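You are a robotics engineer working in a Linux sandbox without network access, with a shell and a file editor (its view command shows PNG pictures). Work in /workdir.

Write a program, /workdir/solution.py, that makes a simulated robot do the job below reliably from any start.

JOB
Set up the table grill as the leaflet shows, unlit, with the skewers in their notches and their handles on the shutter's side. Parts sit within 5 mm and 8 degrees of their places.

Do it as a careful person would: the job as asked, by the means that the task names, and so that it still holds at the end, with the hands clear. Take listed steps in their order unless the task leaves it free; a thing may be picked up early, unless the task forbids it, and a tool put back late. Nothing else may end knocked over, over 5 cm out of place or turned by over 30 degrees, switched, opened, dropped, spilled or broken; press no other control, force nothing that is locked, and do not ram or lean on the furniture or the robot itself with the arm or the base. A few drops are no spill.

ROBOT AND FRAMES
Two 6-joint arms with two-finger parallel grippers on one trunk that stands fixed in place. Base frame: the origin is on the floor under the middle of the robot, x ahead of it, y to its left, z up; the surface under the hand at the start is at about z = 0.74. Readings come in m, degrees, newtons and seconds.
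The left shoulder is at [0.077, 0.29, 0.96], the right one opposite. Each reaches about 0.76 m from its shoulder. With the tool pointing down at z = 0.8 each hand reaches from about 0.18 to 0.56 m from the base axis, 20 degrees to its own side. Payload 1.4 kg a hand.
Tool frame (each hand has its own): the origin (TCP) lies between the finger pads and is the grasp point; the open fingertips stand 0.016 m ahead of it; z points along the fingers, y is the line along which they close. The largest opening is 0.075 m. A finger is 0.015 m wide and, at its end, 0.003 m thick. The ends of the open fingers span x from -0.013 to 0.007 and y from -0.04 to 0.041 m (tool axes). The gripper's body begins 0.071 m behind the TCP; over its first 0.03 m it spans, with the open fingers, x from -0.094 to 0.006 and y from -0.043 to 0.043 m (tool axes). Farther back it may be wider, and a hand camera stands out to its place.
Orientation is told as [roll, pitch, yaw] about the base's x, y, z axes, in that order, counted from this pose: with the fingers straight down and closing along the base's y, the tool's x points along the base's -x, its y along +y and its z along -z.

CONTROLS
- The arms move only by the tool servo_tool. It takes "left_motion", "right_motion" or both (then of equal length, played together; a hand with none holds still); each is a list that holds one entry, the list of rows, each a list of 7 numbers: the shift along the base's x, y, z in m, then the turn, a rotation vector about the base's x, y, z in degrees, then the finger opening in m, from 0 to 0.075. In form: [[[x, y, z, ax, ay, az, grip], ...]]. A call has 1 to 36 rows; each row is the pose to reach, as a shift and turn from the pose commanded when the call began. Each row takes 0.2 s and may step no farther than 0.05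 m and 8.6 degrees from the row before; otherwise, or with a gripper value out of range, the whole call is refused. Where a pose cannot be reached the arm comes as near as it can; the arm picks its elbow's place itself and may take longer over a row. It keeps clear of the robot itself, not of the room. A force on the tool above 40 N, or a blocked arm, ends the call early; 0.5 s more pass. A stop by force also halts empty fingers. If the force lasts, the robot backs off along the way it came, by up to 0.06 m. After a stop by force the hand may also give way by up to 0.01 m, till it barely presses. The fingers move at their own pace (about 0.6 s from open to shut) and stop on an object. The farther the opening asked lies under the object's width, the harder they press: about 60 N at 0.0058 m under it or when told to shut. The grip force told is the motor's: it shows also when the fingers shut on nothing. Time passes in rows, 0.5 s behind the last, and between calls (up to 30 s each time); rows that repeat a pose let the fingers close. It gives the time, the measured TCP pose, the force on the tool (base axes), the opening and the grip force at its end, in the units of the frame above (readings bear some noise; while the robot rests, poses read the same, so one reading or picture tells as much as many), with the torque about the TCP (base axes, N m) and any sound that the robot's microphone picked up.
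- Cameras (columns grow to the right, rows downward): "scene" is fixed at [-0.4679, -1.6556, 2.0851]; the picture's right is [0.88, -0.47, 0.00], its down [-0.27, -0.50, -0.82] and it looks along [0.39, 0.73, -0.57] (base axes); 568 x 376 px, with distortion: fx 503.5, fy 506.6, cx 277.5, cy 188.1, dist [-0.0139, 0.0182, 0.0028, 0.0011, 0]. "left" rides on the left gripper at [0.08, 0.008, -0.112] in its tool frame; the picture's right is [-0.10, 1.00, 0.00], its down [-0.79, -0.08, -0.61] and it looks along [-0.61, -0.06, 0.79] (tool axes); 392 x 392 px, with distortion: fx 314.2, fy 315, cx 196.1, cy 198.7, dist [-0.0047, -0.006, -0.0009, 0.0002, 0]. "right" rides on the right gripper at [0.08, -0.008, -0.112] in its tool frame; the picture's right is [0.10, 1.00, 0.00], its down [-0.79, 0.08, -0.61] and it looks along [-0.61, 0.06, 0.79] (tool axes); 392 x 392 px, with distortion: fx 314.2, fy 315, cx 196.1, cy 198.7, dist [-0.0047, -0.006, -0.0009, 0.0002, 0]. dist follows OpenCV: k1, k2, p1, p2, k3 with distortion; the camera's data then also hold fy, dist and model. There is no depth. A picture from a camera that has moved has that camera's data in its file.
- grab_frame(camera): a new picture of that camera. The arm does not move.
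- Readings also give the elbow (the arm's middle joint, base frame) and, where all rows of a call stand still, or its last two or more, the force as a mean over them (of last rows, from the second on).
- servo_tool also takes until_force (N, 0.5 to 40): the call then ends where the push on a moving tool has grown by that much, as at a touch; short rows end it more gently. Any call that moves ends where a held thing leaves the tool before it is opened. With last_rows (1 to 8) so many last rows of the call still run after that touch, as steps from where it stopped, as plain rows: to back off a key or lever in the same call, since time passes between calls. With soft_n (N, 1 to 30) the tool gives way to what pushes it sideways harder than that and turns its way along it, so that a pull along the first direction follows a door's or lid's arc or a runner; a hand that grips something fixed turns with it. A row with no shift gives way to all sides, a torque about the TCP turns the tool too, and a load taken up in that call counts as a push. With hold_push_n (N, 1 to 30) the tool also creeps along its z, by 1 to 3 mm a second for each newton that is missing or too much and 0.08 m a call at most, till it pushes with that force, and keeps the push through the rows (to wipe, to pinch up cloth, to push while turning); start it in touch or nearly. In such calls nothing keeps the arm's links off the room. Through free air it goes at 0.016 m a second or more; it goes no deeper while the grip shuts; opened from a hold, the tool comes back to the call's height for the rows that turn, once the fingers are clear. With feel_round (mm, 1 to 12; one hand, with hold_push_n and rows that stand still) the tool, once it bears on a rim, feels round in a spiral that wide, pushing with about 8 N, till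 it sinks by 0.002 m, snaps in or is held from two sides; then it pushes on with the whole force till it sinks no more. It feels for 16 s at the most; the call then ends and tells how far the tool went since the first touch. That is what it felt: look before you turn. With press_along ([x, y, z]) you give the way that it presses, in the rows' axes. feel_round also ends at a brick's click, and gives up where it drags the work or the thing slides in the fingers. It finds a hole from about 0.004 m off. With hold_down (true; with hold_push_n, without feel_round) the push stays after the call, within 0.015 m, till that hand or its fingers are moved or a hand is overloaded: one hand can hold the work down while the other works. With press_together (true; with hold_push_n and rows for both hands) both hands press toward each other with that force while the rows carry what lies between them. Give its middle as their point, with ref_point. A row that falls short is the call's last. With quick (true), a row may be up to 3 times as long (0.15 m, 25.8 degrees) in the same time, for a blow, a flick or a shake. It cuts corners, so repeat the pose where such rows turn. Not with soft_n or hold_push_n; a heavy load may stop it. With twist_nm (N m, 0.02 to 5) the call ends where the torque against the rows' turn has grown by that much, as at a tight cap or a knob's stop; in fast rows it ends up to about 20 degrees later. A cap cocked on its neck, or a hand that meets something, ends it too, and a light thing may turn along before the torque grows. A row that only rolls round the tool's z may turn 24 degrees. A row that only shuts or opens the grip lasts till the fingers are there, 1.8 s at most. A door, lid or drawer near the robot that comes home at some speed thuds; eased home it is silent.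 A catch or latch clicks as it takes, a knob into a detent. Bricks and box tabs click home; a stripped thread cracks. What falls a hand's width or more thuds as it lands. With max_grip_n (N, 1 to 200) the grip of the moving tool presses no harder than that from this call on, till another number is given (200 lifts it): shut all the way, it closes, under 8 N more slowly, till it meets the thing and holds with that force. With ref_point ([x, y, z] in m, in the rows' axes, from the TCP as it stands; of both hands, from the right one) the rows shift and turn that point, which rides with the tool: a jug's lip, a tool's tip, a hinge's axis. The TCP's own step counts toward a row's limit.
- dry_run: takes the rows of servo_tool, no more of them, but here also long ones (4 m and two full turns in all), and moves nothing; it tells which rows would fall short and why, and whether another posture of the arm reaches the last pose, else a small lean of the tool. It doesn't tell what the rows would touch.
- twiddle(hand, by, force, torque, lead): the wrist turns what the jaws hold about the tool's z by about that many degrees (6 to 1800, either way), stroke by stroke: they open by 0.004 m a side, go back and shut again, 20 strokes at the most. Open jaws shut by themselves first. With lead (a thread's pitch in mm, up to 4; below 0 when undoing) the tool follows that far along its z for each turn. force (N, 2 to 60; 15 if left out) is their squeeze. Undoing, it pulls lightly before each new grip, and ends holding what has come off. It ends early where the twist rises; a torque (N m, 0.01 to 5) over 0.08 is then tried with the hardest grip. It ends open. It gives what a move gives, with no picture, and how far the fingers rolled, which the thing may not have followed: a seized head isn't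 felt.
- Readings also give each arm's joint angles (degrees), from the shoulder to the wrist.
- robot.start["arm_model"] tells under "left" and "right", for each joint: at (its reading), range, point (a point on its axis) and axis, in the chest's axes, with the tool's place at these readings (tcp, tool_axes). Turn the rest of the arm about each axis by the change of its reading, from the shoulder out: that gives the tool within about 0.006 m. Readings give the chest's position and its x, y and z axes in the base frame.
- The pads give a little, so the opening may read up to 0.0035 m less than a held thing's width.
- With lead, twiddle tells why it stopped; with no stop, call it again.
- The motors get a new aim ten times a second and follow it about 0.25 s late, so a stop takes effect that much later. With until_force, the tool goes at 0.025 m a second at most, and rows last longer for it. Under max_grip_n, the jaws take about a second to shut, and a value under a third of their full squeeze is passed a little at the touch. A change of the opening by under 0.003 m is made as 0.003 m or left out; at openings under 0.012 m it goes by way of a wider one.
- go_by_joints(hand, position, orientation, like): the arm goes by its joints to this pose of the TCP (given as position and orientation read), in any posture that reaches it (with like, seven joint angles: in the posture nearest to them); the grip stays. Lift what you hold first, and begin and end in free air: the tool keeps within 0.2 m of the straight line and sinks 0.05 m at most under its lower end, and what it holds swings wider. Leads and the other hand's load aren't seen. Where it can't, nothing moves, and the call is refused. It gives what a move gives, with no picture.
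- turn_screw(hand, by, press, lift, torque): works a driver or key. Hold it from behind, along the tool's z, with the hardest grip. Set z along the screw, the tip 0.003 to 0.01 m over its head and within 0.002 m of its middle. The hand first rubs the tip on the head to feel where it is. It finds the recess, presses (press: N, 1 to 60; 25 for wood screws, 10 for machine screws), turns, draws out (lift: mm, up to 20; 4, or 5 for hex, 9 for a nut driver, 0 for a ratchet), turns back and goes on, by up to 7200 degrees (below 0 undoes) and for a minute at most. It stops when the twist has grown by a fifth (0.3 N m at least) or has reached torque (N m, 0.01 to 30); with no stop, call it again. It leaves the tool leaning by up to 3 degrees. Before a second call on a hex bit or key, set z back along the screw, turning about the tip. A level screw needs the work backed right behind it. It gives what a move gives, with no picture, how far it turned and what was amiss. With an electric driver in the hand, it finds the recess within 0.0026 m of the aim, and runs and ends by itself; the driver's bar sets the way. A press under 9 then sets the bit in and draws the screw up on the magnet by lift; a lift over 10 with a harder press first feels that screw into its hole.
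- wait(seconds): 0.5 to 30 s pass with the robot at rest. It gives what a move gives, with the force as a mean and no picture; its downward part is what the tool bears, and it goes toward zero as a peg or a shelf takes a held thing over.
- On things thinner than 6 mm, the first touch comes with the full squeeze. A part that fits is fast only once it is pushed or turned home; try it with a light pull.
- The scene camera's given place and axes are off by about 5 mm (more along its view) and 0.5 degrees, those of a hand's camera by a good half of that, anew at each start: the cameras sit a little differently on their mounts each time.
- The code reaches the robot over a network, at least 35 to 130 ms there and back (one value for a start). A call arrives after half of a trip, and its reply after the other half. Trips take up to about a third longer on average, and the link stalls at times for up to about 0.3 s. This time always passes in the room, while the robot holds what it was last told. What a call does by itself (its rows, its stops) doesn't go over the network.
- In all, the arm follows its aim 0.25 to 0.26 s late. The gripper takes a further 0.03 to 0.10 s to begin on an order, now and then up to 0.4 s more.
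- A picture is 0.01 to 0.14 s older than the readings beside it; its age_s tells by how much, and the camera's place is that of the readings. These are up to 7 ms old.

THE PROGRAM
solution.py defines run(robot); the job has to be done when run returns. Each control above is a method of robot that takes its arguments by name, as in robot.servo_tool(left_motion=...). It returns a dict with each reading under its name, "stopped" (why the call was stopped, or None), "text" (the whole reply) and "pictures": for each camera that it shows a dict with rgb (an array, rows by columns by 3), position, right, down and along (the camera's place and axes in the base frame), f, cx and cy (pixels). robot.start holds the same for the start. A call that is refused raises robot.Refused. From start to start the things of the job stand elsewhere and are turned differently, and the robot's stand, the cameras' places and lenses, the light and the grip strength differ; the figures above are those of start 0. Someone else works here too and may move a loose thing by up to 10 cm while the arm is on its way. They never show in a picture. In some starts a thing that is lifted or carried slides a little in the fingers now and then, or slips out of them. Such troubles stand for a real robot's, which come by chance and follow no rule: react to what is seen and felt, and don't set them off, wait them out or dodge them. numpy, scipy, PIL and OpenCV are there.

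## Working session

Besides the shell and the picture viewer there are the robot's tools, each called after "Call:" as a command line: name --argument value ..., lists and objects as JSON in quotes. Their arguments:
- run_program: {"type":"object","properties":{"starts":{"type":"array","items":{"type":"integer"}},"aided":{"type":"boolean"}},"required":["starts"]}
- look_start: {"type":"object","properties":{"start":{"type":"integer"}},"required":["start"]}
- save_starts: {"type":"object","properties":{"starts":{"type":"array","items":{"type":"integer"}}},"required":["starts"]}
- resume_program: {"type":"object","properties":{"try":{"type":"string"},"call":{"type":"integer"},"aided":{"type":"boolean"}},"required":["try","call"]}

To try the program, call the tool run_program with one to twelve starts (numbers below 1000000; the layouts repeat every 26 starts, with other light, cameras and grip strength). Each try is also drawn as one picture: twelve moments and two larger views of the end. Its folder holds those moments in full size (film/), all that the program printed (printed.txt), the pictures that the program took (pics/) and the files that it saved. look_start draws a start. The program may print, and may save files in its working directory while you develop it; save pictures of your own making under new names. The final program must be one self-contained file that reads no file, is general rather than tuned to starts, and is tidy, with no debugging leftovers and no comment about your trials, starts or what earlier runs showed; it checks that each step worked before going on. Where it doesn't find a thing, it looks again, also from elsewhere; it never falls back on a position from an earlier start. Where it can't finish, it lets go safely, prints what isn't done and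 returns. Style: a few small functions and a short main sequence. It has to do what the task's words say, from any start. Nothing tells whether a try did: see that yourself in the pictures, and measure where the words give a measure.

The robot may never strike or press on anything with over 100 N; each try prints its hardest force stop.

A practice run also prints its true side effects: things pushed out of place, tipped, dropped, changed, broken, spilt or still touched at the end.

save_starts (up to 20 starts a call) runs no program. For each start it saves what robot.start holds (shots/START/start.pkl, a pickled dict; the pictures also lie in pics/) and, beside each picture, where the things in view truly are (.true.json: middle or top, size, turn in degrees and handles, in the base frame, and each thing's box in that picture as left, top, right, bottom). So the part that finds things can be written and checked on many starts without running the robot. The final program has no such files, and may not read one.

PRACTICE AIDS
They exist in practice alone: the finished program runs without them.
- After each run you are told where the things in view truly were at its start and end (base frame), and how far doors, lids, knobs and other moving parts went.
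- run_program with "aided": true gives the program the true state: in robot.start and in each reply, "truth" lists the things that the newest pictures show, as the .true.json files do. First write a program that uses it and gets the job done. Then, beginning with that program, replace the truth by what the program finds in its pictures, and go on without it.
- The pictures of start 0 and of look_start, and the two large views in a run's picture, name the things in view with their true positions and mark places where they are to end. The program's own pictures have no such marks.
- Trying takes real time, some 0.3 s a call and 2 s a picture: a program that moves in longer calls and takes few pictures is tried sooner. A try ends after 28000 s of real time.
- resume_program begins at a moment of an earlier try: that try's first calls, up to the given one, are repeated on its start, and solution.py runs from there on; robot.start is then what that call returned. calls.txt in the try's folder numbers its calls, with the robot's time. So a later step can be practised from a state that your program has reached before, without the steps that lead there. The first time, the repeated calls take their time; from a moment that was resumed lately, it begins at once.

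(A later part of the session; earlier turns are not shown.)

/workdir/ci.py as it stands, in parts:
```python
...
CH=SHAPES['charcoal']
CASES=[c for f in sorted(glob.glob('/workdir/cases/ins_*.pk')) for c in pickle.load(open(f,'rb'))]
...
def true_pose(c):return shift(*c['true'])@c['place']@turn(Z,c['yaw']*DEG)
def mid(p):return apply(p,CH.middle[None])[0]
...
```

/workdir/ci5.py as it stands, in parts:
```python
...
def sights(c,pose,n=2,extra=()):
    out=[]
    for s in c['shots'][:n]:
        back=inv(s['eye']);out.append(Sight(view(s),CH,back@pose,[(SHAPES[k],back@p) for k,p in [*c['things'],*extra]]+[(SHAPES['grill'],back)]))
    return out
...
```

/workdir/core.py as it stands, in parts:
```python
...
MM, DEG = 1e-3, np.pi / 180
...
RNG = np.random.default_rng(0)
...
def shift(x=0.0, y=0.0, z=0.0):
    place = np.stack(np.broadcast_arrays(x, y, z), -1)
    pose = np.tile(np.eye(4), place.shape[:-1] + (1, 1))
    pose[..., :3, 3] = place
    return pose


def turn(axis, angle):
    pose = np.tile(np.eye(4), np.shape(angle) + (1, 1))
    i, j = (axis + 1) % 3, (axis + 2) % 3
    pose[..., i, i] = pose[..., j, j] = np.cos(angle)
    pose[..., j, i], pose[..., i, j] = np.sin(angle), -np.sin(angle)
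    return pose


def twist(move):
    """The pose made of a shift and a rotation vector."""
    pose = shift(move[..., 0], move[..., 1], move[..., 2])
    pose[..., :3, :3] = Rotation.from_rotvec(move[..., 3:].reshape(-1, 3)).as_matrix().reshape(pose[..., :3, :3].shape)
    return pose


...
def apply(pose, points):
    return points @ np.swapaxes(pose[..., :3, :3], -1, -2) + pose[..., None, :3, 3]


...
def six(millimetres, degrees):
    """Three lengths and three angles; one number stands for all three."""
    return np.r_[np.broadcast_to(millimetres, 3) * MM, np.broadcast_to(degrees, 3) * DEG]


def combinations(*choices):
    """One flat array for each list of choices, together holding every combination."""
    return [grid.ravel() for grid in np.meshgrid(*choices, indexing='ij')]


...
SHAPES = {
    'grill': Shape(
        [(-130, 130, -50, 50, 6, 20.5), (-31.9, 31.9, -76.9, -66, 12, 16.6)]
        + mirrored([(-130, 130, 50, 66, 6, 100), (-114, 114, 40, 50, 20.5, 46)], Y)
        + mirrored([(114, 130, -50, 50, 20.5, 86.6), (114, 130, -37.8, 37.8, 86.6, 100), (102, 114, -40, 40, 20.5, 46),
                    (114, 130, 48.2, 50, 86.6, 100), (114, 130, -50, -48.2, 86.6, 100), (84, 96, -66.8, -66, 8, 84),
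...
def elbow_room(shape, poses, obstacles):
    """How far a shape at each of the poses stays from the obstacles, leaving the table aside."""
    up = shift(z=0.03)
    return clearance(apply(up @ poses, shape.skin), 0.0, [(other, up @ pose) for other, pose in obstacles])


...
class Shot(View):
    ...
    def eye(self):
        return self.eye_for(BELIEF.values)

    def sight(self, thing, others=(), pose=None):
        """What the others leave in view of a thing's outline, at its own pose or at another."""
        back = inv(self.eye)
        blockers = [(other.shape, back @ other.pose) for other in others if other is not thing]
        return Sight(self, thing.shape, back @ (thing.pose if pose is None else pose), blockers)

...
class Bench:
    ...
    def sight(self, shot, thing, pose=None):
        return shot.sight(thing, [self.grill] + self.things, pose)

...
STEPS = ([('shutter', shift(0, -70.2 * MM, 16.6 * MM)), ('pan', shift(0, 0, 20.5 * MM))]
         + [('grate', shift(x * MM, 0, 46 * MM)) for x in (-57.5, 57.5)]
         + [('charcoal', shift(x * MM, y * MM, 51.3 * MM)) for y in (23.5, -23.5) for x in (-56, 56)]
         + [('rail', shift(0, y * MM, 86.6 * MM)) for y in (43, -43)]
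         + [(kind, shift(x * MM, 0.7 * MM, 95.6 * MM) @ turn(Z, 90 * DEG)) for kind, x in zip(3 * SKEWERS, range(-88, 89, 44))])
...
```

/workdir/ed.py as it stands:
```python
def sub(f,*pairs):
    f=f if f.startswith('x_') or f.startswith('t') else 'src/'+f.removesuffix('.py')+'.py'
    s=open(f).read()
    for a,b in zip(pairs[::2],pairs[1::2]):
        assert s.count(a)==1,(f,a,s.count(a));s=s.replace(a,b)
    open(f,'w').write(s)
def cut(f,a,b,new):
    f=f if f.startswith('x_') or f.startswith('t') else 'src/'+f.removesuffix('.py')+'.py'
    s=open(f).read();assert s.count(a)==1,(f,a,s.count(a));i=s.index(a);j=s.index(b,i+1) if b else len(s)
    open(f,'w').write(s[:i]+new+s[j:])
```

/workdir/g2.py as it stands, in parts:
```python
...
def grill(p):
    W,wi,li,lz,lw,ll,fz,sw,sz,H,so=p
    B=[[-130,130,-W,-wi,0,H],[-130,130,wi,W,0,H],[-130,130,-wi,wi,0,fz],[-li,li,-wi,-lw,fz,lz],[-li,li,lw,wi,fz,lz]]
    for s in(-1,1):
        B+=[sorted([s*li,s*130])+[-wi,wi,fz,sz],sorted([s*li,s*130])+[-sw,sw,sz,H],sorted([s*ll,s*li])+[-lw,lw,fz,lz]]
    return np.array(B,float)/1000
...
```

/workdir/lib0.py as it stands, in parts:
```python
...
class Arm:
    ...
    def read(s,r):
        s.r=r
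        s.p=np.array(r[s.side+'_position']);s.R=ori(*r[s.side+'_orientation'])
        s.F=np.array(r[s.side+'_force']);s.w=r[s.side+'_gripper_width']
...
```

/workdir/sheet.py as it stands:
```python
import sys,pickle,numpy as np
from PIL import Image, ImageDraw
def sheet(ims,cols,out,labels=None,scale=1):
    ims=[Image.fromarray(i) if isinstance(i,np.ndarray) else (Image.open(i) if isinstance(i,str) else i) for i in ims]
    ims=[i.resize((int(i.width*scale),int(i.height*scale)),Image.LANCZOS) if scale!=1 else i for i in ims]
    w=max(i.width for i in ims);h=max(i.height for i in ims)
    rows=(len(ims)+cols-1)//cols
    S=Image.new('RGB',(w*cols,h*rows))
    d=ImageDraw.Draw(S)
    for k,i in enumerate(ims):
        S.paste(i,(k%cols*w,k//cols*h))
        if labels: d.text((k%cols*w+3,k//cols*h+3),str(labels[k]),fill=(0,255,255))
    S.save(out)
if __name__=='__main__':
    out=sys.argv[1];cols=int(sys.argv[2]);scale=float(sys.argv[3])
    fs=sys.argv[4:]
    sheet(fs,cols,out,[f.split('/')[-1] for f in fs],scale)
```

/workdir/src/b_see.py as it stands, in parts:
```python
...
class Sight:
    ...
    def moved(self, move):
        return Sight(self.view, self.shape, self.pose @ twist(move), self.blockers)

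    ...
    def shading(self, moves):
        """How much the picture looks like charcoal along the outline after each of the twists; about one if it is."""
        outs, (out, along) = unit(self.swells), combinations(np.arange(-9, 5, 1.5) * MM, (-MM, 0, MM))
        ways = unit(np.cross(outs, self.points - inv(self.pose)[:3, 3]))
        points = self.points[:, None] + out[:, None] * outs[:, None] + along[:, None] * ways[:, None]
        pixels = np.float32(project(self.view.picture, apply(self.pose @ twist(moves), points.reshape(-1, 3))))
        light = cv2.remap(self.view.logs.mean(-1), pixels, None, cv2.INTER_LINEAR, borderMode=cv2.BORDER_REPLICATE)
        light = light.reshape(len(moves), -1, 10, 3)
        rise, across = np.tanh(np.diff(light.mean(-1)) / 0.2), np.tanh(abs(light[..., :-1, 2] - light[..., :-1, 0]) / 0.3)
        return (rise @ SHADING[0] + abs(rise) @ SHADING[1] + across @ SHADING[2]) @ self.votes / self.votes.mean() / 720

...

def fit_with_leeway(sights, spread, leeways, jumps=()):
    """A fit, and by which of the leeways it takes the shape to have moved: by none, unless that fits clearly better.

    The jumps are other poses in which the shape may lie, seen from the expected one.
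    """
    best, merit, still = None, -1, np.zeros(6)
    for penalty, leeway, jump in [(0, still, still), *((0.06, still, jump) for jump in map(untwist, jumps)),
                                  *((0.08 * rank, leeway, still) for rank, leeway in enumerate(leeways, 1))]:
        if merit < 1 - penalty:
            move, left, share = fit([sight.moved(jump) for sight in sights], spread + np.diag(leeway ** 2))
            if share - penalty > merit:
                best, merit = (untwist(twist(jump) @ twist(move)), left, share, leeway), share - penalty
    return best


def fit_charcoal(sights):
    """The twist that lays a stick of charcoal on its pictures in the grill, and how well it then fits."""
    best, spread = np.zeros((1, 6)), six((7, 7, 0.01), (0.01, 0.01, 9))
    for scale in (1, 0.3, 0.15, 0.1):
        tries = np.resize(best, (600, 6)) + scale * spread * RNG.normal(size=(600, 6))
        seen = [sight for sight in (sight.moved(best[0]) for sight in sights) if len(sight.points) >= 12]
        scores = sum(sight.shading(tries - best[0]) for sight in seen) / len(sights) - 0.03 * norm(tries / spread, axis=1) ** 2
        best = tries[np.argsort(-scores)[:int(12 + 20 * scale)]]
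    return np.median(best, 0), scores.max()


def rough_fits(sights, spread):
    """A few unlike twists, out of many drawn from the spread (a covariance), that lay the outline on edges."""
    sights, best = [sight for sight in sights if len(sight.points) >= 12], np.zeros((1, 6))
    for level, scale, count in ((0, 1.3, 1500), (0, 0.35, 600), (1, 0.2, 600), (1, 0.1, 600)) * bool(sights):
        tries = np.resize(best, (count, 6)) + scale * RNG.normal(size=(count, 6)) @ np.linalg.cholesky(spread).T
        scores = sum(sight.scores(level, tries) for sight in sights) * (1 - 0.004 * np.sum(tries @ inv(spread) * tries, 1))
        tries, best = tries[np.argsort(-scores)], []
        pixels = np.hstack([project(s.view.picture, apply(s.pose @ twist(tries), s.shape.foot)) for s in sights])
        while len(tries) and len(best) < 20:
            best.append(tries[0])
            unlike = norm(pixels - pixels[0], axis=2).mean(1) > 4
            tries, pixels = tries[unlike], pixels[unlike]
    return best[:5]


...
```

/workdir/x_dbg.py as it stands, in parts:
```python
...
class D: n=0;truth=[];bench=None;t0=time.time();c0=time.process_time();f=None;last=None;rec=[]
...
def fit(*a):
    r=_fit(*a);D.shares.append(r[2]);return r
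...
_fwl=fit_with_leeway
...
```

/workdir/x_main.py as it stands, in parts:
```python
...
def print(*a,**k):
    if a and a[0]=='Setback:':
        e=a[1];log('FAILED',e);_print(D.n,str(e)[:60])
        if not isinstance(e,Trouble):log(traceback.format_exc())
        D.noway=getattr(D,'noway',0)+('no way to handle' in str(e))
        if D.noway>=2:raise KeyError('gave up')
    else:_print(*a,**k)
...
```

```bash
cd /workdir; cat src/i_slide.py src/j_main.py; cat x_dbg.py x_main.py build.py
```

```text
# ---------------------------------------------------------------- making room by sliding the grill

# Where the grill's walls may be pinched: along the front and at the ends.
PINCHES = shift(*np.array([(-80, 0, 80, -122, 122), (-58, -58, -58, 0, 0), [91] * 5]) * MM) @ turn(Z, np.r_[0, 0, 0, 90, 90] * DEG)
PINCH_OPENING = 32 * MM
FOOTING = 90 * MM  # how far from its middle the grill's weight rests, which tells how it turns as it is dragged


def hardship(bench, part, pose=None, grill=None, limit=35):
    """How hard a part will be to take when its turn comes, if need be with it or the grill at another pose."""
    trial, gone = copy(bench), list(GRIPS)[:None if part.kind in SKEWERS else list(GRIPS).index(part.kind) + 1]
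    trial.things = [thing for thing in bench.things if thing.kind not in gone and not thing.carrier]
    trial.grill = bench.grill if grill is None else SimpleNamespace(pose=grill)
    picks = [pick_stop(trial, arm, part, part.pose if pose is None else pose) for arm in bench.arms]
    return np.clip(cheapest([[(pick,)] for pick in picks], limit)[0], 3, limit)


def slides(bench):
    """The free slides that leave the grill near its site: each an arm, its grasp, and the poses that the grill passes."""
    others = [(thing.shape, thing.pose) for thing in bench.things if thing.carrier is not bench.grill]
    flip, tilt = combinations((0, np.pi), np.array((0, 10, 20, 30, 40)) * DEG)
    for pinch, heading, length in itertools.product(PINCHES, np.linspace(0, -np.pi, 7), (0.026, 0.041)):
        x, y = length * np.cos(heading), length * np.sin(heading)
        move = np.array([x, y, 0, 0, 0, (pinch[X, 3] * y - pinch[Y, 3] * x) / FOOTING ** 2])
        path = bench.grill.pose @ twist(np.linspace(0 * move, move, 5))
        total = untwist(inv(bench.site) @ path[-1])
        if norm(total[:2]) > 0.043 or abs(total[5]) > 22 * DEG or elbow_room(bench.grill.shape, path[1:], others).min() < 6 * MM:
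            continue
        for arm, grasp in itertools.product(bench.arms, pinch @ turn(Z, flip) @ turn(Y, -tilt) @ DOWN @ shift(*-PAD)):
            way = path[0] @ grasp @ shift(z=-np.array([0, 0.02, BACK]))
            if arm.slack(np.vstack([way, path @ grasp])).min() > 4 * DEG and hand_room(
                    way, PINCH_OPENING, bench.obstacles(arm)).min() > 4 * MM:
                yield arm, grasp, path
                break


def slide(bench, arm, grasp, path):
    grill, lag = bench.grill, np.zeros(3)
    arm.set_grip(PINCH_OPENING)
    bench.go(arm, arm.joints_for(grill.pose @ grasp @ shift(z=-BACK)))
    if not bench.check_grill(arm.look()) or max(arm.move(grill.pose @ grasp @ shift(z=-back)) for back in (0.015, 0)) > 8 * MM:
        raise Trouble('the fingers did not get round the wall of the grill')
    arm.set_grip(0, max_grip_n=200)
    start = (grill.pose @ grasp - arm.pose)[:3, 3]
    for _ in range(7):
        arm.move(shift(*lag - start) @ path[-1] @ grasp, pace=0.15, touch=True)
        short = ((path[-1] @ grasp - arm.pose)[:3, 3] - start) * (1, 1, 0)
        lag += short * min(1, 0.011 / norm(short))
        log('  slide short', short * 1000)
        if norm(short) < 3 * MM:
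            break
    grill.put(shift(*-short) @ path[-1], LYING * (1, 1, 0.3, 0.3, 0.3, 1))
    arm.move(arm.pose)
    arm.set_grip(PINCH_OPENING)
    arm.move(arm.pose @ shift(z=-BACK))
    bench.find_grill()


def make_room(bench, parts):
    """Slides the grill a little if it bars the way to some of the parts."""
    def total(parts, grill):
        return sum(max(hardship(bench, part, grill=grill), 5) for part in parts)
    grill = bench.grill.pose
    parts = [part for part in parts if box_distance(apply(inv(grill), part.middle[None]), bench.grill.shape.bounds[None]) < 0.13]
    barred = [part for part in parts if hardship(bench, part) > total([part], shift(x=9)) + 6]
    log('barred', len(barred))
    for choice in sorted(slides(bench), key=lambda choice: total(barred, choice[2][-1]))[:3] if barred else ():
        log('  after', s6(inv(grill) @ choice[2][-1]), total(parts, choice[2][-1]), total(parts, grill))
        if total(parts, choice[2][-1]) < total(parts, grill) - 5:
            return slide(bench, *choice)


# ---------------------------------------------------------------- raking in what lies out of reach

RUN_UP = 22 * MM
Pushes = namedtuple('Pushes', 'kind ends strokes poses costs')


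def apart(shape, poses, goals):
    """How far a part's ends are, at each of the poses, from where they are at the nearest goal."""
    ends = np.outer((-0.35, 0.35), shape.size * (1, 0, 0))
    return norm(apply(poses, ends)[:, None] - apply(goals, ends), axis=-1).mean(-1).min(-1, initial=1)


def easy_poses(bench, part):
    """The nearest poses to which a part can slide and in which it is easy to take."""
    spots, holds, widths, costs, _ = grips(part.kind)
    (x, y, yaw), plain = RNG.uniform(-1, 1, (3, 500000)), (costs < 5) & (holds[:, X, Z] > 0.5)
    poses, rows = shift(0.1 * x - 0.05, 0.33 * y ** 3) @ part.pose @ turn(Z, yaw * np.pi / 2), RNG.choice(np.flatnonzero(plain), len(x))
    tools, obstacles = shift(z=5 * MM) @ poses @ (spots @ holds)[rows], bench.obstacles(bench.arms[0], part)
    good = np.flatnonzero(np.max([arm.slack(tools) for arm in bench.arms], 0) > 2 * DEG)
    for share in np.linspace(1, 0.2, 9):
        middles = part.middle + share * (poses[good] - part.pose)[:, None, :3, 3] + (0, 0, MM)
        good = good[clearance(middles, 0.0, obstacles) > 11 * MM]
    poses = np.vstack([poses[some[(elbow_room(part.shape, poses[some], obstacles) > -MM) & (
        hand_room(tools[some], widths[rows[some]] + 8 * MM, obstacles) > 2 * MM)]] for some in np.array_split(good, 20)])
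    poses = poses[np.argsort(apart(part.shape, poses, part.pose[None]))[:80]]
    poses = np.array(list(itertools.islice((pose for pose in poses if hardship(bench, part, pose, limit=5.5) < 5.5), 8)))
    return poses if part.kind in SKEWERS else np.vstack([poses, poses @ turn(Z, np.pi)])


def pushes(bench, part, goals):
    """The pushes that do most to make a part easy to take: where each ends, its way, the part's pose then, and a cost.

    Flat parts are pushed by their handles. At the swirl's distance from the middle, a push turns as much as it shifts.
    """
    body, height, swirl = (part.shape.bounds, 7 * MM, 22 * MM) if part.kind in ROUND else (part.shape.boxes[1], 14 * MM, 45 * MM)
    (low, high), side = body[X], body[Y, 1]
    spots = [(low, 0, 0), (high, 0, np.pi)] + [(x, sign * side, -sign * np.pi / 2) for sign in (-1, 1)
                                               for x in np.array((-30, -16, -7, 0, 7, 16, 30)) * MM if abs(x) < 0.8 * high]
    spot, slant, length = combinations(range(len(spots)), (-0.4, 0, 0.4), (0.015, 0.03, 0.05))
    x, y, heading = np.array(spots)[spot].T + np.outer((0, 0, 1), slant)
    ways, lever = np.c_[np.cos(heading), np.sin(heading), 0 * x], x * np.sin(heading) - y * np.cos(heading)
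    travel = length / (1 + (lever / swirl) ** 2)
    poses = part.pose @ twist(np.c_[ways * travel[:, None], 0 * x, 0 * x, travel * lever / swirl ** 2])
    gains = (apart(part.shape, part.pose[None], goals) - apart(part.shape, poses, goals)) * (1 - abs(slant) / 2)
    gains *= elbow_room(part.shape, poses, bench.obstacles(bench.arms[0], part)) > -3 * MM
    best = np.argsort(-gains)[:min(np.sum(gains > 0), 24)]
    ends = apply(part.pose, np.c_[x, y, 0 * x + height] + ways * length[:, None])
    strokes = ways @ part.pose[:3, :3].T * (length + RUN_UP)[:, None]
    return Pushes(part.kind, ends[best], strokes[best], poses[best], 3 * np.log(gains.max() / gains[best]))


def rake_stop(bench, arm, stick, choice):
    """Ways to make one of the pushes with an end of the stick, which is a rail or a skewer."""
    (low, high), edge = stick.shape.bounds[X], stick.shape.boxes[0, Z, 0]
    tips = np.array([shift(-high, 0, -edge), turn(Z, np.pi) @ shift(-low, 0, -edge)])
    which, above, swing, slope, roll, tip = combinations(
        np.arange(len(choice.ends)), (0, 6), range(-90, 91, 15), (12, 25, 42, 60), range(-50, 51, 25), (0, 1))
    ends, backs = choice.ends[which] + np.outer(above, (0, 0, MM)), -choice.strokes[which]
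    heading = np.arctan2(*(ends - arm.foot.base[:3, 3])[:, 1::-1].T) + swing * DEG
    poses = shift(*ends.T) @ turn(Z, heading) @ turn(Y, slope * DEG) @ turn(X, roll * DEG) @ tips[tip]
    good = np.arange(len(poses))
    for share in (1, 0.5, 0):
        obstacles = [(shape, pose) for shape, pose in bench.obstacles(arm, stick) if share == 1 or shape is not SHAPES[choice.kind]]
        good = good[elbow_room(stick.shape, shift(*share * backs[good].T) @ poses[good], obstacles) > 4 * MM]
    costs = choice.costs[which] + (roll / 35) ** 2 + above / 3
    stop = load_stop(bench, arm, stick, poses[0], poses[good], backs[good], 0 * good, costs[good])
    stop.outcomes = choice.poses[which[good]]
    return stop


def rake(bench, part):
    """Draws a part to where it can be taken, if there is a way to: with a rail or, once they bear skewers, a skewer."""
    def plan():
        picks = [pick_stop(bench, arm, stick, stick.pose) for stick in sticks for arm in bench.arms]
        return cheapest([[(pick, ends[pick.arm])] for pick in picks])[1:]
    kinds = SKEWERS if any(thing.carrier for thing in bench.things if thing.kind in SKEWERS) else ['rail']
    sticks = [thing for thing in bench.things if thing.kind in kinds and thing is not part]
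    try:
        goals = easy_poses(bench, part)
        log("RAKE goals", *map(s6, goals[:8:3]))
        ends = {arm: rake_stop(bench, arm, sticks[0], pushes(bench, part, goals)) for arm in bench.arms}
        plan()
    except SETBACKS:
        log('RAKE impossible')
        return
    pick, end, grip = pick_up(bench, plan)
    log('RAKE', part.kind, s6(part.pose), pick.arm.side, pick.least[grip], end.least[grip], s6(inv(pick.part.pose) @ pick.arm.pose))
    for _ in range(12):
        stroke(bench, pick.arm, part, goals)
        if hardship(bench, part, limit=8) < 8:
            break
    empty_hands(bench)


def stroke(bench, arm, part, goals):
    """One push with the rake, and a look at where the part has got to."""
    def plan():
        _, (stop,), _ = cheapest([[(rake_stop(bench, arm, arm.held, choice),)]])
        tool, back, _ = stop.best(0)
        return shift(*back) @ tool, tool, stop.outcomes[stop.costs[0].argmin()]
    choice, over = pushes(bench, part, goals), shift(z=0.04)
    bench.go(arm, arm.joints_for(over @ plan()[0]))
    look_with_load(bench, arm.look())
    start, end, outcome = plan()
    bench.go(arm, arm.joints_for(over @ start))
    arm.move(start)
    arm.move(end, pace=0.15)
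    log('  pushed', (end - start)[:3, 3] * 1000, 'to', s6(outcome), 'rail', arm.held.pose[:3, X] * 100)
    arm.move(over @ shift(*0.2 * (start - end)[:3, 3]) @ end)
    part.put(outcome, LYING)
    shot = bench.look_at(arm, part, (0.2, 0.5))
    bench.check_grill(shot)
    found = np.array([pose for _, pose, _ in detect([shot], bench.site, [part.kind] * 4, bench.screens())])
    part.put(found[norm(found[:, :3, 3] - outcome[:3, 3], axis=1).argmin()], LYING)
    find_again(bench, shot, part)


# ---------------------------------------------------------------- the job

def pending(bench):
    return [(kind, place) for kind, place in STEPS
            if not any(part.inspected and seated(part, [(kind, place)]) for part in bench.things if part.kind == kind)]


def bring_within_reach(bench, kind):
    """Eases the way to the parts, mostly while that is simple: before the rails are in."""
    lying = [thing for thing in bench.things if not thing.carrier]
    if sum(thing.kind == 'rail' for thing in lying) == 2:
        make_room(bench, [part for part in lying if part.kind == kind or kind == 'charcoal' and part.kind in ('rail', *SKEWERS)])
    wanted, limit = [part for part in lying if part.kind in (SKEWERS if kind == 'rail' else [kind])], 25 if kind in SKEWERS else 10
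    far = [part for part in wanted if hardship(bench, part, limit=limit) == limit]
    for part in far if kind == 'rail' else far[:far == wanted]:
        rake(bench, part)


def advance(bench, steps):
    """Carries one part to the place of the first of these steps, or to where it can be gripped better."""
    kind, place = steps[0]
    parts = [part for part in bench.things if part.kind == kind and not seated(part)]
    astray = [part for part in parts if part.carrier is bench.grill]
    if not parts:
        raise Trouble('no %s was found' % kind)
    if kind != 'shutter' and not astray:
        bring_within_reach(bench, kind)
        if len(pending(bench)) > len(steps):
            return  # the rake came out of the grill, and goes back first
    for part in astray:
        part.corrections += 1
    pick, end, grip = pick_up(bench, lambda: plan_carry(bench, astray or parts, bench.grill.pose @ place))
    put(bench, pick.arm, end.pose[None], end.least[grip] + 9)
    log('PLACED', kind, s6(inv(end.pose) @ pick.part.pose), seated(pick.part))


def back_off(bench):
    """Takes the hands up and out of whatever they have met, and notes what has slipped out of them."""
    for arm in bench.arms:
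        if arm.held:
            arm.note(arm.robot.wait(seconds=1.5))
            if arm.width < 2.5 * MM:
                bench.things.remove(arm.held)
                bench.dropped.add(arm.held.kind)
                arm.held = None
        if arm.grip == 0 and not arm.held:
            arm.set_grip(arm.width + 8 * MM)
        if arm.pose[Z, 3] < TABLE + 0.13:
            arm.move(lifted(arm.pose, arm.held.pose) if arm.held else arm.pose @ shift(z=-0.04))


def empty_hands(bench):
    for arm in bench.arms:
        if arm.held:
            put(bench, arm, np.vstack([free_spots(bench, arm.held, 60), arm.held.origin[None]]))
        if hand_room(arm.pose[None], OPEN, bench.obstacles(arm))[0] < 5 * MM:
            bench.go(arm, PARKED)
        arm.set_grip(OPEN)


def take_stock(bench):
    """Frees the hands and finds everything afresh."""
    back_off(bench)
    bench.find_grill()
    empty_hands(bench)
    for part in [part for part in bench.things if part.carrier is bench.grill and not (part.inspected and seated(part))]:
        with suppress(Trouble):
            inspect(bench, bench.nearest_arm(part), part)
    bench.find_things()
    for kind, place in pending(bench)[:1]:
        if sum(thing.kind == kind for thing in bench.things) < KIT.count(kind):
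            search_grill(bench, kind, place)


def finish(bench):
    """Lets go of everything and takes the hands clear."""
    with suppress(*SETBACKS):
        back_off(bench)
        empty_hands(bench)
    for arm in sorted(bench.arms, key=lambda arm: -norm(arm.joints - PARKED)):
        with suppress(*SETBACKS):
            if arm.held:
                bench.go(arm, arm.joints_for(shift(z=0.04) @ arm.held.origin @ inv(arm.held.pose) @ arm.pose))
                arm.send(np.eye(4), shift(z=np.arange(-1, -11, -1) * 5 * MM), until_force=15)
        with suppress(*SETBACKS):
            arm.held = None
            arm.set_grip(max(arm.grip, arm.width + 8 * MM))
            bench.go(arm, PARKED)


def run(robot):
    bench, tries, in_doubt = Bench(robot), Counter(), True
    while (steps := pending(bench)) and tries[len(steps)] < 16:
        tries[len(steps)] += 1
        try:
            if in_doubt:
                take_stock(bench)
            else:
                advance(bench, steps)
            in_doubt = False
        except SETBACKS as trouble:
            print('Setback:', trouble)
            in_doubt = True
    finish(bench)
    print('Not in place: ' + ', '.join(kind for kind, _ in pending(bench)) if pending(bench) else 'The grill is set up.')
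# ---- debugging harness (not part of the final program)
import pickle,time,os,traceback,sys
from PIL import Image,ImageDraw
np.set_printoptions(precision=1,suppress=True,linewidth=200)
KIND={'ash pan':'pan','fire grate':'grate','charcoal stick':'charcoal','vent shutter':'shutter','skewer rail':'rail','chicken skewer':'chicken','leek skewer':'leek','clay table grill':'grill','shutter holder':'holder','skewer platter':'platter'}
class D: n=0;truth=[];bench=None;t0=time.time();c0=time.process_time();f=None;last=None;rec=[]
def log(*a):
    D.f=D.f or open('log.txt','w');print('[%d]'%D.n,*a,file=D.f,flush=True)
class Spy:
    def __init__(s,r):s.r=r;s.start=r.start;s.Refused=r.Refused
    def __getattr__(s,k):
        def f(**a):
            r=getattr(s.r,k)(**a);D.n+=1;D.last=r
            D.rec.append((a,{q:v for q,v in r.items() if q not in('pictures','text')}))
            if k=='grab_frame':
                D.truth=r.get('truth',[])
                for t in D.truth:
                    if KIND.get(t['name'])=='grill':D.G=shift(*t['centre'])@turn(Z,t['yaw']*DEG)@shift(0,5.45*MM,-.05)
            if r.get('stopped'):log('STOPPED',r['stopped'])
            for l in r.get('text','').split('\n'):
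                if any(w in l for w in('sound','thud','click','heard')):log('TEXT',l[:200])
            return r
        return f
D.G=None
def s6(T):v=untwist(T)/six(1,1);return '(%.1f %.1f %.1f|%.1f %.1f %.1f)'%tuple(v)
def overlay(shot,thing):
    if not hasattr(shot,'im'):shot.im=Image.fromarray(shot.picture['rgb']).resize((784,784),Image.BICUBIC);shot.n=D.n
    b=D.bench;s=shot.sight(thing,[b.grill]+b.things if b and b.grill else []);px=project(shot.picture,apply(s.pose,s.points))
    d=ImageDraw.Draw(shot.im)
    for u,v in px*2+0.5:d.rectangle((u-.5,v-.5,u+.5,v+.5),fill=(0,255,0) if thing.kind!='grill' else (255,0,255))
    os.makedirs('ov',exist_ok=True);shot.im.save('ov/%03d.jpg'%shot.n,quality=88)
    return len(px)
def true_of(th):
    """the nearest true thing of that kind: its middle in the true grill's frame, and its record"""
    b=D.bench
    if D.G is None or not b.grill:return None
    m=apply(inv(b.grill.pose),th.middle[None])[0]
    tr=[(apply(inv(D.G),np.array([t['centre']]))[0],t) for t in D.truth if KIND.get(t['name'])==th.kind]
    return min(tr,key=lambda p:norm(p[0]-m)) if tr else None
def err(th):
    t=true_of(th)
    if t is None:return ''
    if th.kind=='grill':return (th.pose-D.G)[:3,3]*1000
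    return '%s tilt %d'%((apply(inv(D.bench.grill.pose),th.middle[None])[0]-t[0])*1000,t[1]['tilt'])
def off_place(p,t):
    k=KIND[t['name']];d,pl=min(((p-apply(pl,SHAPES[k].middle[None])[0],pl) for kk,pl in STEPS if kk==k),key=lambda d:norm(d[0]))
    if k=='grate':d=d+pl[:3,3]*(1.5/57.5,0,0)
    return d*1000,(t['yaw']-np.arctan2(D.G[Y,X],D.G[X,X])/DEG+90)%180-90,t['tilt']
def truly(th):
    t=true_of(th)
    return '' if t is None else 'TRUE %s yaw %.0f tilt %.0f'%off_place(*t)
_fit=fit
def fit(*a):
    r=_fit(*a);D.shares.append(r[2]);return r
D.shares=[]
_locate=Shot.locate
def locate(shot,thing,others=(),least=0.5,*a,**k):
    before=inv(shot.eye)@thing.pose;D.shares=[]
    share=_locate(shot,thing,others,least,*a,**k)
    if thing.kind!='hand':
        n=overlay(shot,thing);after=inv(shot.eye)@thing.pose
        log('  loc',shot.arm.side[0],thing.kind,'/'.join('%.2f'%s+'*'*int(s==share and len(D.shares)>1) for s in D.shares),n,'moved',s6(inv(before)@after),'vs truth',err(thing))
    return share
Shot.locate=locate
_fwl=fit_with_leeway
def fit_with_leeway(sights,*a):
    D.shares=[];D.sights=sights;return _fwl(sights,*a)
_inspect=inspect
def inspect(bench,arm,part):
    try:_inspect(bench,arm,part)
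    finally:
        for s in D.sights:
            if s.shape is part.shape:overlay(s.view,part)
        log('  inspected',part.kind,'/'.join('%.2f'%s for s in D.shares),'err',err(part),truly(part))
_let_go=let_go
def let_go(bench,arm,place,opening,rise):
    part=arm.held;log('  before release',truly(part))
    if D.G is not None and part.kind=='charcoal':
        arm.set_grip(opening);arm.robot.grab_frame(camera=arm.side);log('  opened',truly(part))
    return _let_go(bench,arm,place,opening,rise)
def verdict(robot):
    """true offsets of what shows at the end"""
    seen={}
    for c in('scene','left','right'):
        robot.grab_frame(camera=c)
        for t in D.truth:seen[t['name'],tuple(t['centre'])]=t
    out=[]
    for t in seen.values():
        if KIND.get(t['name']) in dict(STEPS):
            d,yaw,tilt=off_place(apply(inv(D.G),np.array([t['centre']]))[0],t);log('END',KIND[t['name']],d,'yaw %.0f tilt %.0f'%(yaw,tilt))
            out.append('%s %.1f'%(KIND[t['name']][:4],norm(d))+(' %d/%d'%(yaw,tilt) if max(abs(yaw),tilt)>4 else ''))
    print(len(out),'seen;',', '.join(sorted(o for o in out if float(o.split()[1])>3 or '/' in o)))
def traced(owner,name,after=None):
    f=getattr(owner,name) if owner else globals()[name]
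    def g(*a,**k):
        t=time.process_time()
        try:r=f(*a,**k)
        except Trouble as e:
            if not getattr(e,'told',0):log('TROUBLE in',name,':',e);e.told=1
            raise
        if after:after(r,time.process_time()-t,*a,**k)
        return r
    if owner:setattr(owner,name,g)
    else:globals()[name]=g
traced(Arm,'move',lambda r,t,arm,*a,**k:log('  move miss(base)',(arm.pose-a[-1])[:3,3]*1000,'rot',untwist(inv(a[-1])@arm.pose)[3:]/DEG,'F',arm.force))
traced(Arm,'set_grip',lambda r,t,arm,w,**k:log('  grip %.1f -> %.1f'%(w*1000,arm.width*1000)))
traced(Bench,'go',lambda r,t,b,arm,j:log('  go',arm.side[0],j/DEG,'miss',(arm.joints-j)/DEG,'%.1fs'%t))
traced(None,'cheapest',lambda r,t,*a,**k:log('  cheapest %.1f %.1fs'%(r[0],t)))
traced(Bench,'find_things',lambda r,t,b:log('things',Counter(t.kind for t in b.things),'%.0fs'%t))
_init=Bench.__init__
def init(b,robot):D.bench=b;_init(b,robot)
Bench.__init__=init
_stroke=stroke
def stroke(bench,arm,part,goals):
    _stroke(bench,arm,part,goals);log('  pushed ->',s6(part.pose),'err',err(part),'rail',s6(inv(arm.pose)@arm.held.pose))
def checkpoint(extra=None):
    b=D.bench;rs=[a.robot for a in b.arms]
    for a in b.arms:a.robot=None
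    ids={id(o):i for i,o in enumerate(b.arms+[b.grill]+b.things)}
    def fr(f):return (f.slots,f.base,ids.get(id(f.carrier)))
    st=dict(site=b.site,n=D.n,v=BELIEF.values,s=BELIEF.spread,rng=RNG.bit_generator.state,extra=extra,things=[(t.kind,fr(t)) for t in [b.grill]+b.things],
        arms=[dict(camera=fr(a.camera),held=ids.get(id(a.held)),**{k:getattr(a,k) for k in('joints','grip','width','reading','lens')}) for a in b.arms])
    os.makedirs('ck',exist_ok=True);pickle.dump(st,open('ck/%d.pkl'%D.n,'wb'))
    for a,r in zip(b.arms,rs):a.robot=r
    log('CHECKPOINT',extra,'cpu %.0f wall %.0f'%(time.process_time()-D.c0,time.time()-D.t0))
def restore(st,robot):
    b=Bench.__new__(Bench);D.bench=b;D.n=st['n']
    if robot is not None:robot.start=dict(robot.start,pictures={s:a['lens'] for s,a in zip(('left','right'),st['arms'])})
    b.arms=[Arm(robot,s) for s in('left','right')];b.failed_grips=[];b.dropped=set();b.site=st.get('site')
    T=[Thing(k,np.eye(4),LYING) for k,_ in st['things']];b.grill,b.things=T[0],T[1:];objs=b.arms+T
    def fr(f,v):f.slots,f.base,f.carrier=v[0],v[1],None if v[2] is None else objs[v[2]]
    for t,(_,v) in zip(T,st['things']):fr(t,v);t.inspected=True
    for a,s in zip(b.arms,st['arms']):
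        fr(a.camera,s['camera']);a.held=None if s['held'] is None else objs[s['held']]
        for k in('joints','grip','width','reading','lens'):setattr(a,k,s[k])
    BELIEF.values,BELIEF.spread=st['v'],st['s'];RNG.bit_generator.state=st['rng']
    return b
_run,_advance=run,advance
def advance(bench,steps):
    checkpoint(len(steps));D.carries=getattr(D,'carries',0)+1;_advance(bench,steps)
_print=print
def print(*a,**k):
    if a and a[0]=='Setback:':
        e=a[1];log('FAILED',e);_print(D.n,str(e)[:60])
        if not isinstance(e,Trouble):log(traceback.format_exc())
        D.noway=getattr(D,'noway',0)+('no way to handle' in str(e))
        if D.noway>=2:raise KeyError('gave up')
    else:_print(*a,**k)
def run(robot):
    robot=Spy(robot)
    try:
        try:_run(robot)
        except KeyError as e:
            if 'gave up' not in str(e):raise
            finish(D.bench)
        print('left',len(pending(D.bench)),'carries',D.carries)
        if D.G is not None:verdict(robot)
    except Exception:
        log(traceback.format_exc());print(traceback.format_exc().splitlines()[-1])
    pickle.dump(D.rec,open('rec.pkl','wb'))
import glob,sys
src=''.join(open(f).read() for f in sorted(glob.glob('/workdir/src/[a-y]_*.py')))
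open('/workdir/core.py','w').write(src)
if len(sys.argv)>1:
    open('/workdir/solution.py','w').write(src+''.join('\n\n'+open(f).read() for f in sys.argv[1:] if f!='final'))
```

```bash
cd /workdir; cat pc.py; echo ------; cat t16.py; echo ------; cat ci5.py; echo -----; cat ed.py; echo ----; cat rk1.py
```

```text
import sys
exec(open('/workdir/far.py').read().split("if __name__=='__main__':\n  for n in range")[0])
def log(*a):pass
for n in map(int,sys.argv[1:]):
    b=bench(n);P={t.kind:t for t in b.things};g=b.grill.pose;b.things=[t for t in b.things if t.kind=='leaflet']
    for dx,dy,yaw in((0,0,0),(-40,0,0),(-26,0,15),(-26,0,-15),(-40,0,20),(-40,0,-20),(-35,-20,-20),(-35,20,20),(-35,-20,0),(-35,20,0)):
        b.grill.put(shift(dx*MM,dy*MM)@g@turn(Z,yaw*DEG),LYING);t=time.time()
        print(n,dx,dy,yaw,[round(float(min(cheapest([[(place_stop(b,a,P[k],b.grill.pose@pl),) ] for a in b.arms],12)[0],99)),1) for k,pl in STEPS[:11]+STEPS[12:13]+STEPS[14:]],'%.0fs'%(time.time()-t),flush=True)
------
# offline run with a perfect robot and the true layout
import sys,os,time
os.makedirs('/tmp/fake',exist_ok=True)
exec(open('/workdir/core.py').read());exec(open('/workdir/x_dbg.py').read())
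import core,t14,ds
from cam import start
class Fake:
    class Refused(Exception):pass
    def __init__(s,n):
        s.start=start(n);s.r={k:v for k,v in s.start.items()};s.width=0.01
    def grab_frame(s,camera):
        a=next(a for a in D.bench.arms if a.side==camera);c=a.reading@a.camera.base
        return dict(pictures={camera:dict(s.start['pictures'][camera],position=c[:3,3],right=c[:3,0],down=c[:3,1],along=c[:3,2])})
    def servo_tool(s,**k):
        for side in('left','right'):
            if side+'_motion' in k:
                rows=np.array(k[side+'_motion'][0]);d=np.diff(np.vstack([0*rows[0],rows]),axis=0)
                assert len(rows)<=36 and norm(d[:,:3],axis=1).max()<=.05
                R=Rotation.from_rotvec(np.vstack([[0,0,0],rows[:,3:6]]),degrees=True);assert (R[1:]*R[:-1].inv()).magnitude().max()<8.6*DEG
                s.r[side+'_position']=s.r[side+'_position']+rows[-1,:3]
                s.r[side+'_orientation']=(R[-1]*Rotation.from_euler('xyz',s.r[side+'_orientation'],degrees=True)).as_euler('xyz',degrees=True)
                s.r[side+'_gripper_width']=max(rows[-1,6],s.width)
        return dict(s.r,stopped=None)
Shot.locate=lambda *a,**k:1.0
fit_with_leeway=lambda s,sp,*l:(setattr(D,'sights',[]),(np.zeros(6),sp,1.0,0))[1]
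_take=take
def take(bench,pick,grip):
    R.width=grips(pick.part.kind)[2][grip];out.append('%s %s%.1f'%(pick.part.kind[:3],pick.arm.side[0],pick.least[grip]));return _take(bench,pick,grip)
_ch=cheapest
def cheapest(plans,*a):
    r=_ch(plans,*a);D.cost=r[0];return r
_pc=plan_carry
def plan_carry(*a):
    r=_pc(*a);out.append('|%.1f'%D.cost);return r
def layout(n):
    return pickle.load(open('/workdir/layouts.pkl','rb'))[n]
if __name__=='__main__':
  for n in map(int,sys.argv[1:]):
    os.chdir('/workdir');R=Fake(n);BELIEF.__init__();T,leaf=layout(n);b=Bench(Spy(R));out=[];t0=time.time();os.chdir('/tmp/fake')
    for k,p in T:
        t=Thing(k,p,LYING)
        if k=='grill':b.grill=t
        else:b.things.append(t)
    b.site=b.grill.pose;b.things.append(Thing('leaflet',b.grill.pose@shift(*leaf)@turn(X,-30*DEG),LYING))
    for _ in range(24):
        if not pending(b):break
        kind,place=pending(b)[0]
        try:advance(b,pending(b))
        except Trouble as e:
            part=next((a.held for a in b.arms if a.held),None) or [t for t in b.things if t.kind==kind and not seated(t)][0]
            out.append('[%s %.2f %.2f]'%(e,*part.middle[:2]));part.put(place,LYING,b.grill)
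            for a in b.arms:a.held=None
    import resource;print(n,round(time.time()-t0),'%dMB'%(resource.getrusage(0).ru_maxrss/1000),' '.join(out),flush=True)
------
exec(open('/workdir/ci.py').read().split("if __name__")[0])
def sights(c,pose,n=2,extra=()):
    out=[]
    for s in c['shots'][:n]:
        back=inv(s['eye']);out.append(Sight(view(s),CH,back@pose,[(SHAPES[k],back@p) for k,p in [*c['things'],*extra]]+[(SHAPES['grill'],back)]))
    return out
R=[];P=[];t=time.time()
for c in CASES[int(sys.argv[1])::2]:
    sg=sights(c,c['place']);m,sc=fit_charcoal(sg);e=(mid(c['place']@twist(m))-mid(true_pose(c)))[:2]*1000
    R.append([*e,m[5]/DEG-c['yaw'],sc])
    if norm(e)>2.5 or sc<.75:print(c['run'],c['n'],'true',c['true']*1000,c['yaw'],c['tilt'],'err',np.array(R[-1][:3]),'%.2f'%sc,[len(s.points) for s in sg])
    for _,pl in STEPS[4:8]:
        if min(norm((pl-p)[:2,3]) for k,p in c['things']+[('charcoal',c['place'])] if k=='charcoal')>.03:
            sg=sights(c,pl,extra=[('charcoal',true_pose(c))])
            if sum(len(s.points) for s in sg)>80:P.append(fit_charcoal(sg)[1])
R=np.array(R);print(len(R),'rms',np.sqrt((R[:,:3]**2).mean(0)).round(2).tolist(),np.sort(R[:,3])[:8].round(2).tolist(),'phantoms',len(P),np.sort(P)[-8:].round(2).tolist(),time.time()-t)
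-----
def sub(f,*pairs):
    f=f if f.startswith('x_') or f.startswith('t') else 'src/'+f.removesuffix('.py')+'.py'
    s=open(f).read()
    for a,b in zip(pairs[::2],pairs[1::2]):
        assert s.count(a)==1,(f,a,s.count(a));s=s.replace(a,b)
    open(f,'w').write(s)
def cut(f,a,b,new):
    f=f if f.startswith('x_') or f.startswith('t') else 'src/'+f.removesuffix('.py')+'.py'
    s=open(f).read();assert s.count(a)==1,(f,a,s.count(a));i=s.index(a);j=s.index(b,i+1) if b else len(s)
    open(f,'w').write(s[:i]+new+s[j:])
----
import sys
exec(open('/workdir/far.py').read().split("if __name__=='__main__':\n  for n in range")[0])
def log(*a):
    if a[0][:4]=='RAKE' or a[0]=='  pushed':print('  ',*a,flush=True)
def detect(shots,site,wanted,screens,*a):return [(0,D.part.pose,1)]
_rake=rake
def rake(b,p):D.part=p;_rake(b,p)
for n in map(int,sys.argv[1:]):
    out=[];b=bench(n);t=time.time()
    for kind,gone in(('charcoal',('pan','grate','shutter')),('rail',('charcoal',))):
      b.things=[t for t in b.things if t.kind not in gone and not(t.kind=='charcoal' and t.middle[0]<.72)]
      for _ in range(3):
        try:bring_within_reach(b,kind);break
        except SETBACKS as e:print(e);empty_hands(b)
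    print(n,out,time.time()-t)
```

```bash
cd /workdir; cat > /tmp/e1.py <<'EOF'
from ed import *
cut('b_see','def fit_charcoal(sights):','def rough_fits(','''def fit_charcoal(sights, spread):
    """Like fit, for a stick of charcoal in the grill."""
    best, root = np.zeros((1, 6)), np.linalg.cholesky(spread)
    for scale in (1, 0.3, 0.15, 0.1):
        tries = np.resize(best, (600, 6)) + scale * RNG.normal(size=(600, 6)) @ root.T
        seen = [sight for sight in (sight.moved(best[0]) for sight in sights) if len(sight.points) >= 12]
        scores = sum(sight.shading(tries - best[0]) for sight in seen) / len(sights)
        scores = scores - 0.023 * np.sum(tries @ inv(spread) * tries, 1)
        best = tries[np.argsort(-scores)[:int(12 + 20 * scale)]]
    return np.median(best, 0), spread / 36, scores.max()


''')
sub('b_see','/ self.votes.mean() / 720','/ self.votes.mean() / 950',
    'after each of the twists; about one if it is."""','after each of the twists, on the scale of a share."""',
    'def fit_with_leeway(sights, spread, leeways, jumps=()):','def fit_with_leeway(sights, spread, leeways, jumps=(), fit=fit):')
EOF
PYTHONPATH=. python /tmp/e1.py; python build.py; cat ci.py | head -40; cat far.py | head -30
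```

```text
import sys,pickle,glob,json,time
import numpy as np
from PIL import Image,ImageDraw
exec(open('/workdir/core.py').read())
from sheet import sheet
np.set_printoptions(precision=1,suppress=True,linewidth=200)
CH=SHAPES['charcoal']
CASES=[c for f in sorted(glob.glob('/workdir/cases/ins_*.pk')) for c in pickle.load(open(f,'rb'))]
def view(s):
    j=json.load(open(s['file']));j['rgb']=np.array(Image.open(s['file'][:-4]+'png').convert('RGB'))
    return View(j,np.unpackbits(s['free']).reshape(392,392)>0)
def true_pose(c):return shift(*c['true'])@c['place']@turn(Z,c['yaw']*DEG)
def mid(p):return apply(p,CH.middle[None])[0]
def crop(c,s,poses=(),size=300,gain=2.2):
    v=view(s);back=inv(s['eye']);m=project(v.picture,apply(back,mid(c['place'])[None]))[0];r=0.062*v.picture['f']/norm(s['eye'][:3,3]-mid(c['place']))
    im=Image.fromarray(np.uint8((v.picture['rgb']*gain).clip(0,255))).transform((size,size),Image.EXTENT,(m[0]-r+.5,m[1]-r+.5,m[0]+r+.5,m[1]+r+.5),Image.BICUBIC);d=ImageDraw.Draw(im)
    for p,col in zip(poses,('lime','red','cyan')):
        sg=Sight(v,CH,back@p,[])
        for u,w in (project(v.picture,apply(sg.pose,sg.points))[::2]-m+r)*size/2/r:d.point((u,w),fill=col);d.point((u+1,w),fill=col)
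    return im
if __name__=='__main__':
    ims=[];lb=[]
    for c in CASES:
        if norm((mid(c['old'])-mid(true_pose(c)))[:2])>2.8*MM:
            for s in c['shots'][:2]:ims.append(crop(c,s,[true_pose(c)]));lb.append('%s %d'%(c['run'][-3:],s['n']))
    sheet(ims[:20],5,'/workdir/view/a.png',lb)
# the cheapest pick of every part, with all loose parts but the fixed ones taken away
import sys
exec(open('/workdir/t16.py').read().split("if __name__")[0])
def bench(n):
    global R
    os.chdir('/workdir');R=Fake(n);BELIEF.__init__();T,leaf=layout(n);b=Bench(Spy(R));os.chdir('/tmp/fake')
    for k,p in T:
        t=Thing(k,p,LYING)
        if k=='grill':b.grill=t
        else:b.things.append(t)
    b.site=b.grill.pose;b.things.append(Thing('leaflet',b.grill.pose@shift(*leaf)@turn(X,-30*DEG),LYING))
    return b
ORDER=['shutter','pan','grate','charcoal','rail','chicken','leek']
if __name__=='__main__':
  for n in range(26):
    b=bench(n);all_=b.things;out=[]
    for part in all_:
        if part.kind not in ORDER:continue
        b.things=[t for t in all_ if t is part or t.kind not in ORDER or (ORDER.index(t.kind)>ORDER.index(part.kind) and part.kind!='chicken')]
        try:c=cheapest([[(pick_stop(b,a,part,part.pose),)] for a in b.arms])[0]
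        except Trouble:c=np.inf
        if c>6:
            m=part.middle;a=min(b.arms,key=lambda a:norm(m-a.foot.base[:3,3]));d=(m-a.foot.base[:3,3])[:2]
            out.append('%s %.1f r%.3f a%d'%(part.kind,c,norm(d),(np.arctan2(part.pose[Y,X],part.pose[X,X])-np.arctan2(d[1],d[0]))/DEG%180))
    print(n,'%.2f'%b.grill.pose[0,3],' | '.join(out),flush=True)
```

```bash
cd /workdir; cat > /tmp/e2.py <<'EOF'
from ed import *
sub('b_see','jumps=(), fit=fit):','jumps=(), method=fit):','move, left, share = fit([sight.moved(jump)','move, left, share = method([sight.moved(jump)')
sub('x_dbg.py',"def fit_with_leeway(sights,*a):\n    D.shares=[];D.sights=sights;return _fwl(sights,*a)",
"def fit_with_leeway(sights,*a,method=None):\n    D.shares=[];D.sights=sights\n    def m(*b):\n        r=(method or _fit)(*b);D.shares.append(r[2]);return r\n    return _fwl(sights,*a,method=m)")
sub('t16.py','lambda s,sp,*l:','lambda s,sp,*l,**k:')
EOF
PYTHONPATH=. python /tmp/e2.py; python build.py
cat > ci6.py <<'EOF'
exec(open('/workdir/ci5.py').read().split("R=[];P=[]")[0])
FLAT=np.diag(six((7,7,0.01),(0.01,0.01,9))**2);LEE=[six((7,7,6),(0,10,15))]
def F(sg):
    sh=[]
    def m(*a):r=fit_charcoal(*a);sh.append(r[2]);return r
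    r=fit_with_leeway(sg,FLAT,LEE,method=m);return r[0],r[2],sh+[0]
R=[];P=[];t=time.time()
for c in CASES[int(sys.argv[1])::2]:
    sg=sights(c,c['place']);m,sc,sh=F(sg);e=(mid(c['place']@twist(m))-mid(true_pose(c)))[:2]*1000
    R.append([*e,m[5]/DEG-c['yaw'],sc,sh[1]-sh[0]])
    if norm(e)>2.5 or sc<.62:print(c['run'],c['n'],'true',c['true']*1000,c['yaw'],c['tilt'],'err',np.array(R[-1][:3]),'%.2f'%sc,[len(s.points) for s in sg])
    for _,pl in STEPS[4:8]:
        if min(norm((pl-p)[:2,3]) for k,p in c['things']+[('charcoal',c['place'])] if k=='charcoal')>.03:
            sg=sights(c,pl,extra=[('charcoal',true_pose(c))])
            if sum(len(s.points) for s in sg)>80:P.append(F(sg)[2][:2])
R=np.array(R);P=np.array(P);print(len(R),'rms',np.sqrt((R[:,:3]**2).mean(0)).round(2).tolist(),np.sort(R[:,3])[:8].round(2).tolist(),'gain',np.sort(R[:,4])[-5:].round(2).tolist(),'phantoms',len(P),np.sort(P[:,0])[-6:].round(2).tolist(),np.sort(P[:,1])[-6:].round(2).tolist(),time.time()-t)
EOF
export OMP_NUM_THREADS=1; (python ci6.py 0 > /tmp/c0.txt 2>&1 &  python ci6.py 1 > /tmp/c1.txt 2>&1; wait); cat /tmp/c0.txt /tmp/c1.txt
```

```text
025_start120 430 true [-0.7 -3.5  1.2] 2.0 103.0 err [ 0.9  2.8 -0.6] 0.85 [66, 53]
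019_start33 165 true [ 1.  -0.9  0.2] 0.0 0.0 err [ 1.9 -2.  -0.6] 0.85 [60]
56 rms [0.84, 0.8, 0.82] [0.69, 0.79, 0.81, 0.82, 0.82, 0.84, 0.84, 0.85] gain [0.04, 0.05, 0.06, 0.09, 0.13] phantoms 31 [0.35, 0.37, 0.38, 0.4, 0.43, 0.47] [0.51, 0.53, 0.53, 0.55, 0.59, 0.64] 111.95662140846252
022_start69 230 true [2.  2.  0.2] 0.0 0.0 err [-1.6 -2.5  3.7] 1.16 [65]
024_start93 261 true [-2.5  0.7  0.2] -1.0 0.0 err [2.9 0.3 3.4] 0.92 [68, 58]
019_start45 228 true [-2.   0.   0.2] -2.0 0.0 err [ 2.8  0.9 -1.4] 1.06 [57]
56 rms [1.06, 0.84, 1.0] [0.65, 0.66, 0.78, 0.82, 0.82, 0.84, 0.85, 0.85] gain [0.1, 0.1, 0.13, 0.18, 0.19] phantoms 38 [0.35, 0.37, 0.38, 0.39, 0.45, 0.49] [0.52, 0.53, 0.56, 0.59, 0.6, 0.6] 127.91152572631836
```

```bash
cd /workdir; cat > ci7.py <<'EOF'
exec(open('/workdir/ci5.py').read().split("R=[];P=[]")[0])
FLAT=np.diag(six((7,7,0.01),(0.01,0.01,9))**2)
t=time.time();ok=0;n=0
for c in CASES[int(sys.argv[1])::8]:
    x,y,yaw=combinations(np.linspace(-.096,.096,9),(-.024,0,.024),np.arange(0,180,30)*DEG)
    poses=shift(x+.005,y+.004,51.3*MM)@turn(Z,yaw+.1)
    obst=[(SHAPES[k],p) for k,p in c['things'] if k=='charcoal']+[(SHAPES['grill'],np.eye(4))]
    poses=poses[(elbow_room(CH,poses,obst)>-6*MM)&(abs(apply(poses,CH.foot)[...,:2]).max(1)<(.125,.06)).all(1)]
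    r=[(*fit_charcoal(sights(c,p,3),FLAT),p) for p in poses];r.sort(key=lambda a:-a[2])
    e=[norm(mid(p@twist(m))-mid(true_pose(c)))*1000 for m,_,_,p in r]
    n+=1;ok+=e[0]<6
    print(len(poses),len(c['shots']),'best %.2f err %.1f'%(r[0][2],e[0]),'best other %.2f'%max([a[2] for a,d in zip(r,e) if d>20]+[0]),flush=True)
print(ok,n,time.time()-t)
EOF
export OMP_NUM_THREADS=1; (python ci7.py 0 > /tmp/c0.txt 2>&1 &  python ci7.py 5 > /tmp/c1.txt 2>&1; wait); cat /tmp/c0.txt /tmp/c1.txt
```

```text
Traceback (most recent call last):
  File "/workdir/ci7.py", line 11, in <module>
    n+=1;ok+=e[0]<6
             ~^^^
IndexError: list index out of range
Traceback (most recent call last):
  File "/workdir/ci7.py", line 11, in <module>
    n+=1;ok+=e[0]<6
             ~^^^
IndexError: list index out of range
```

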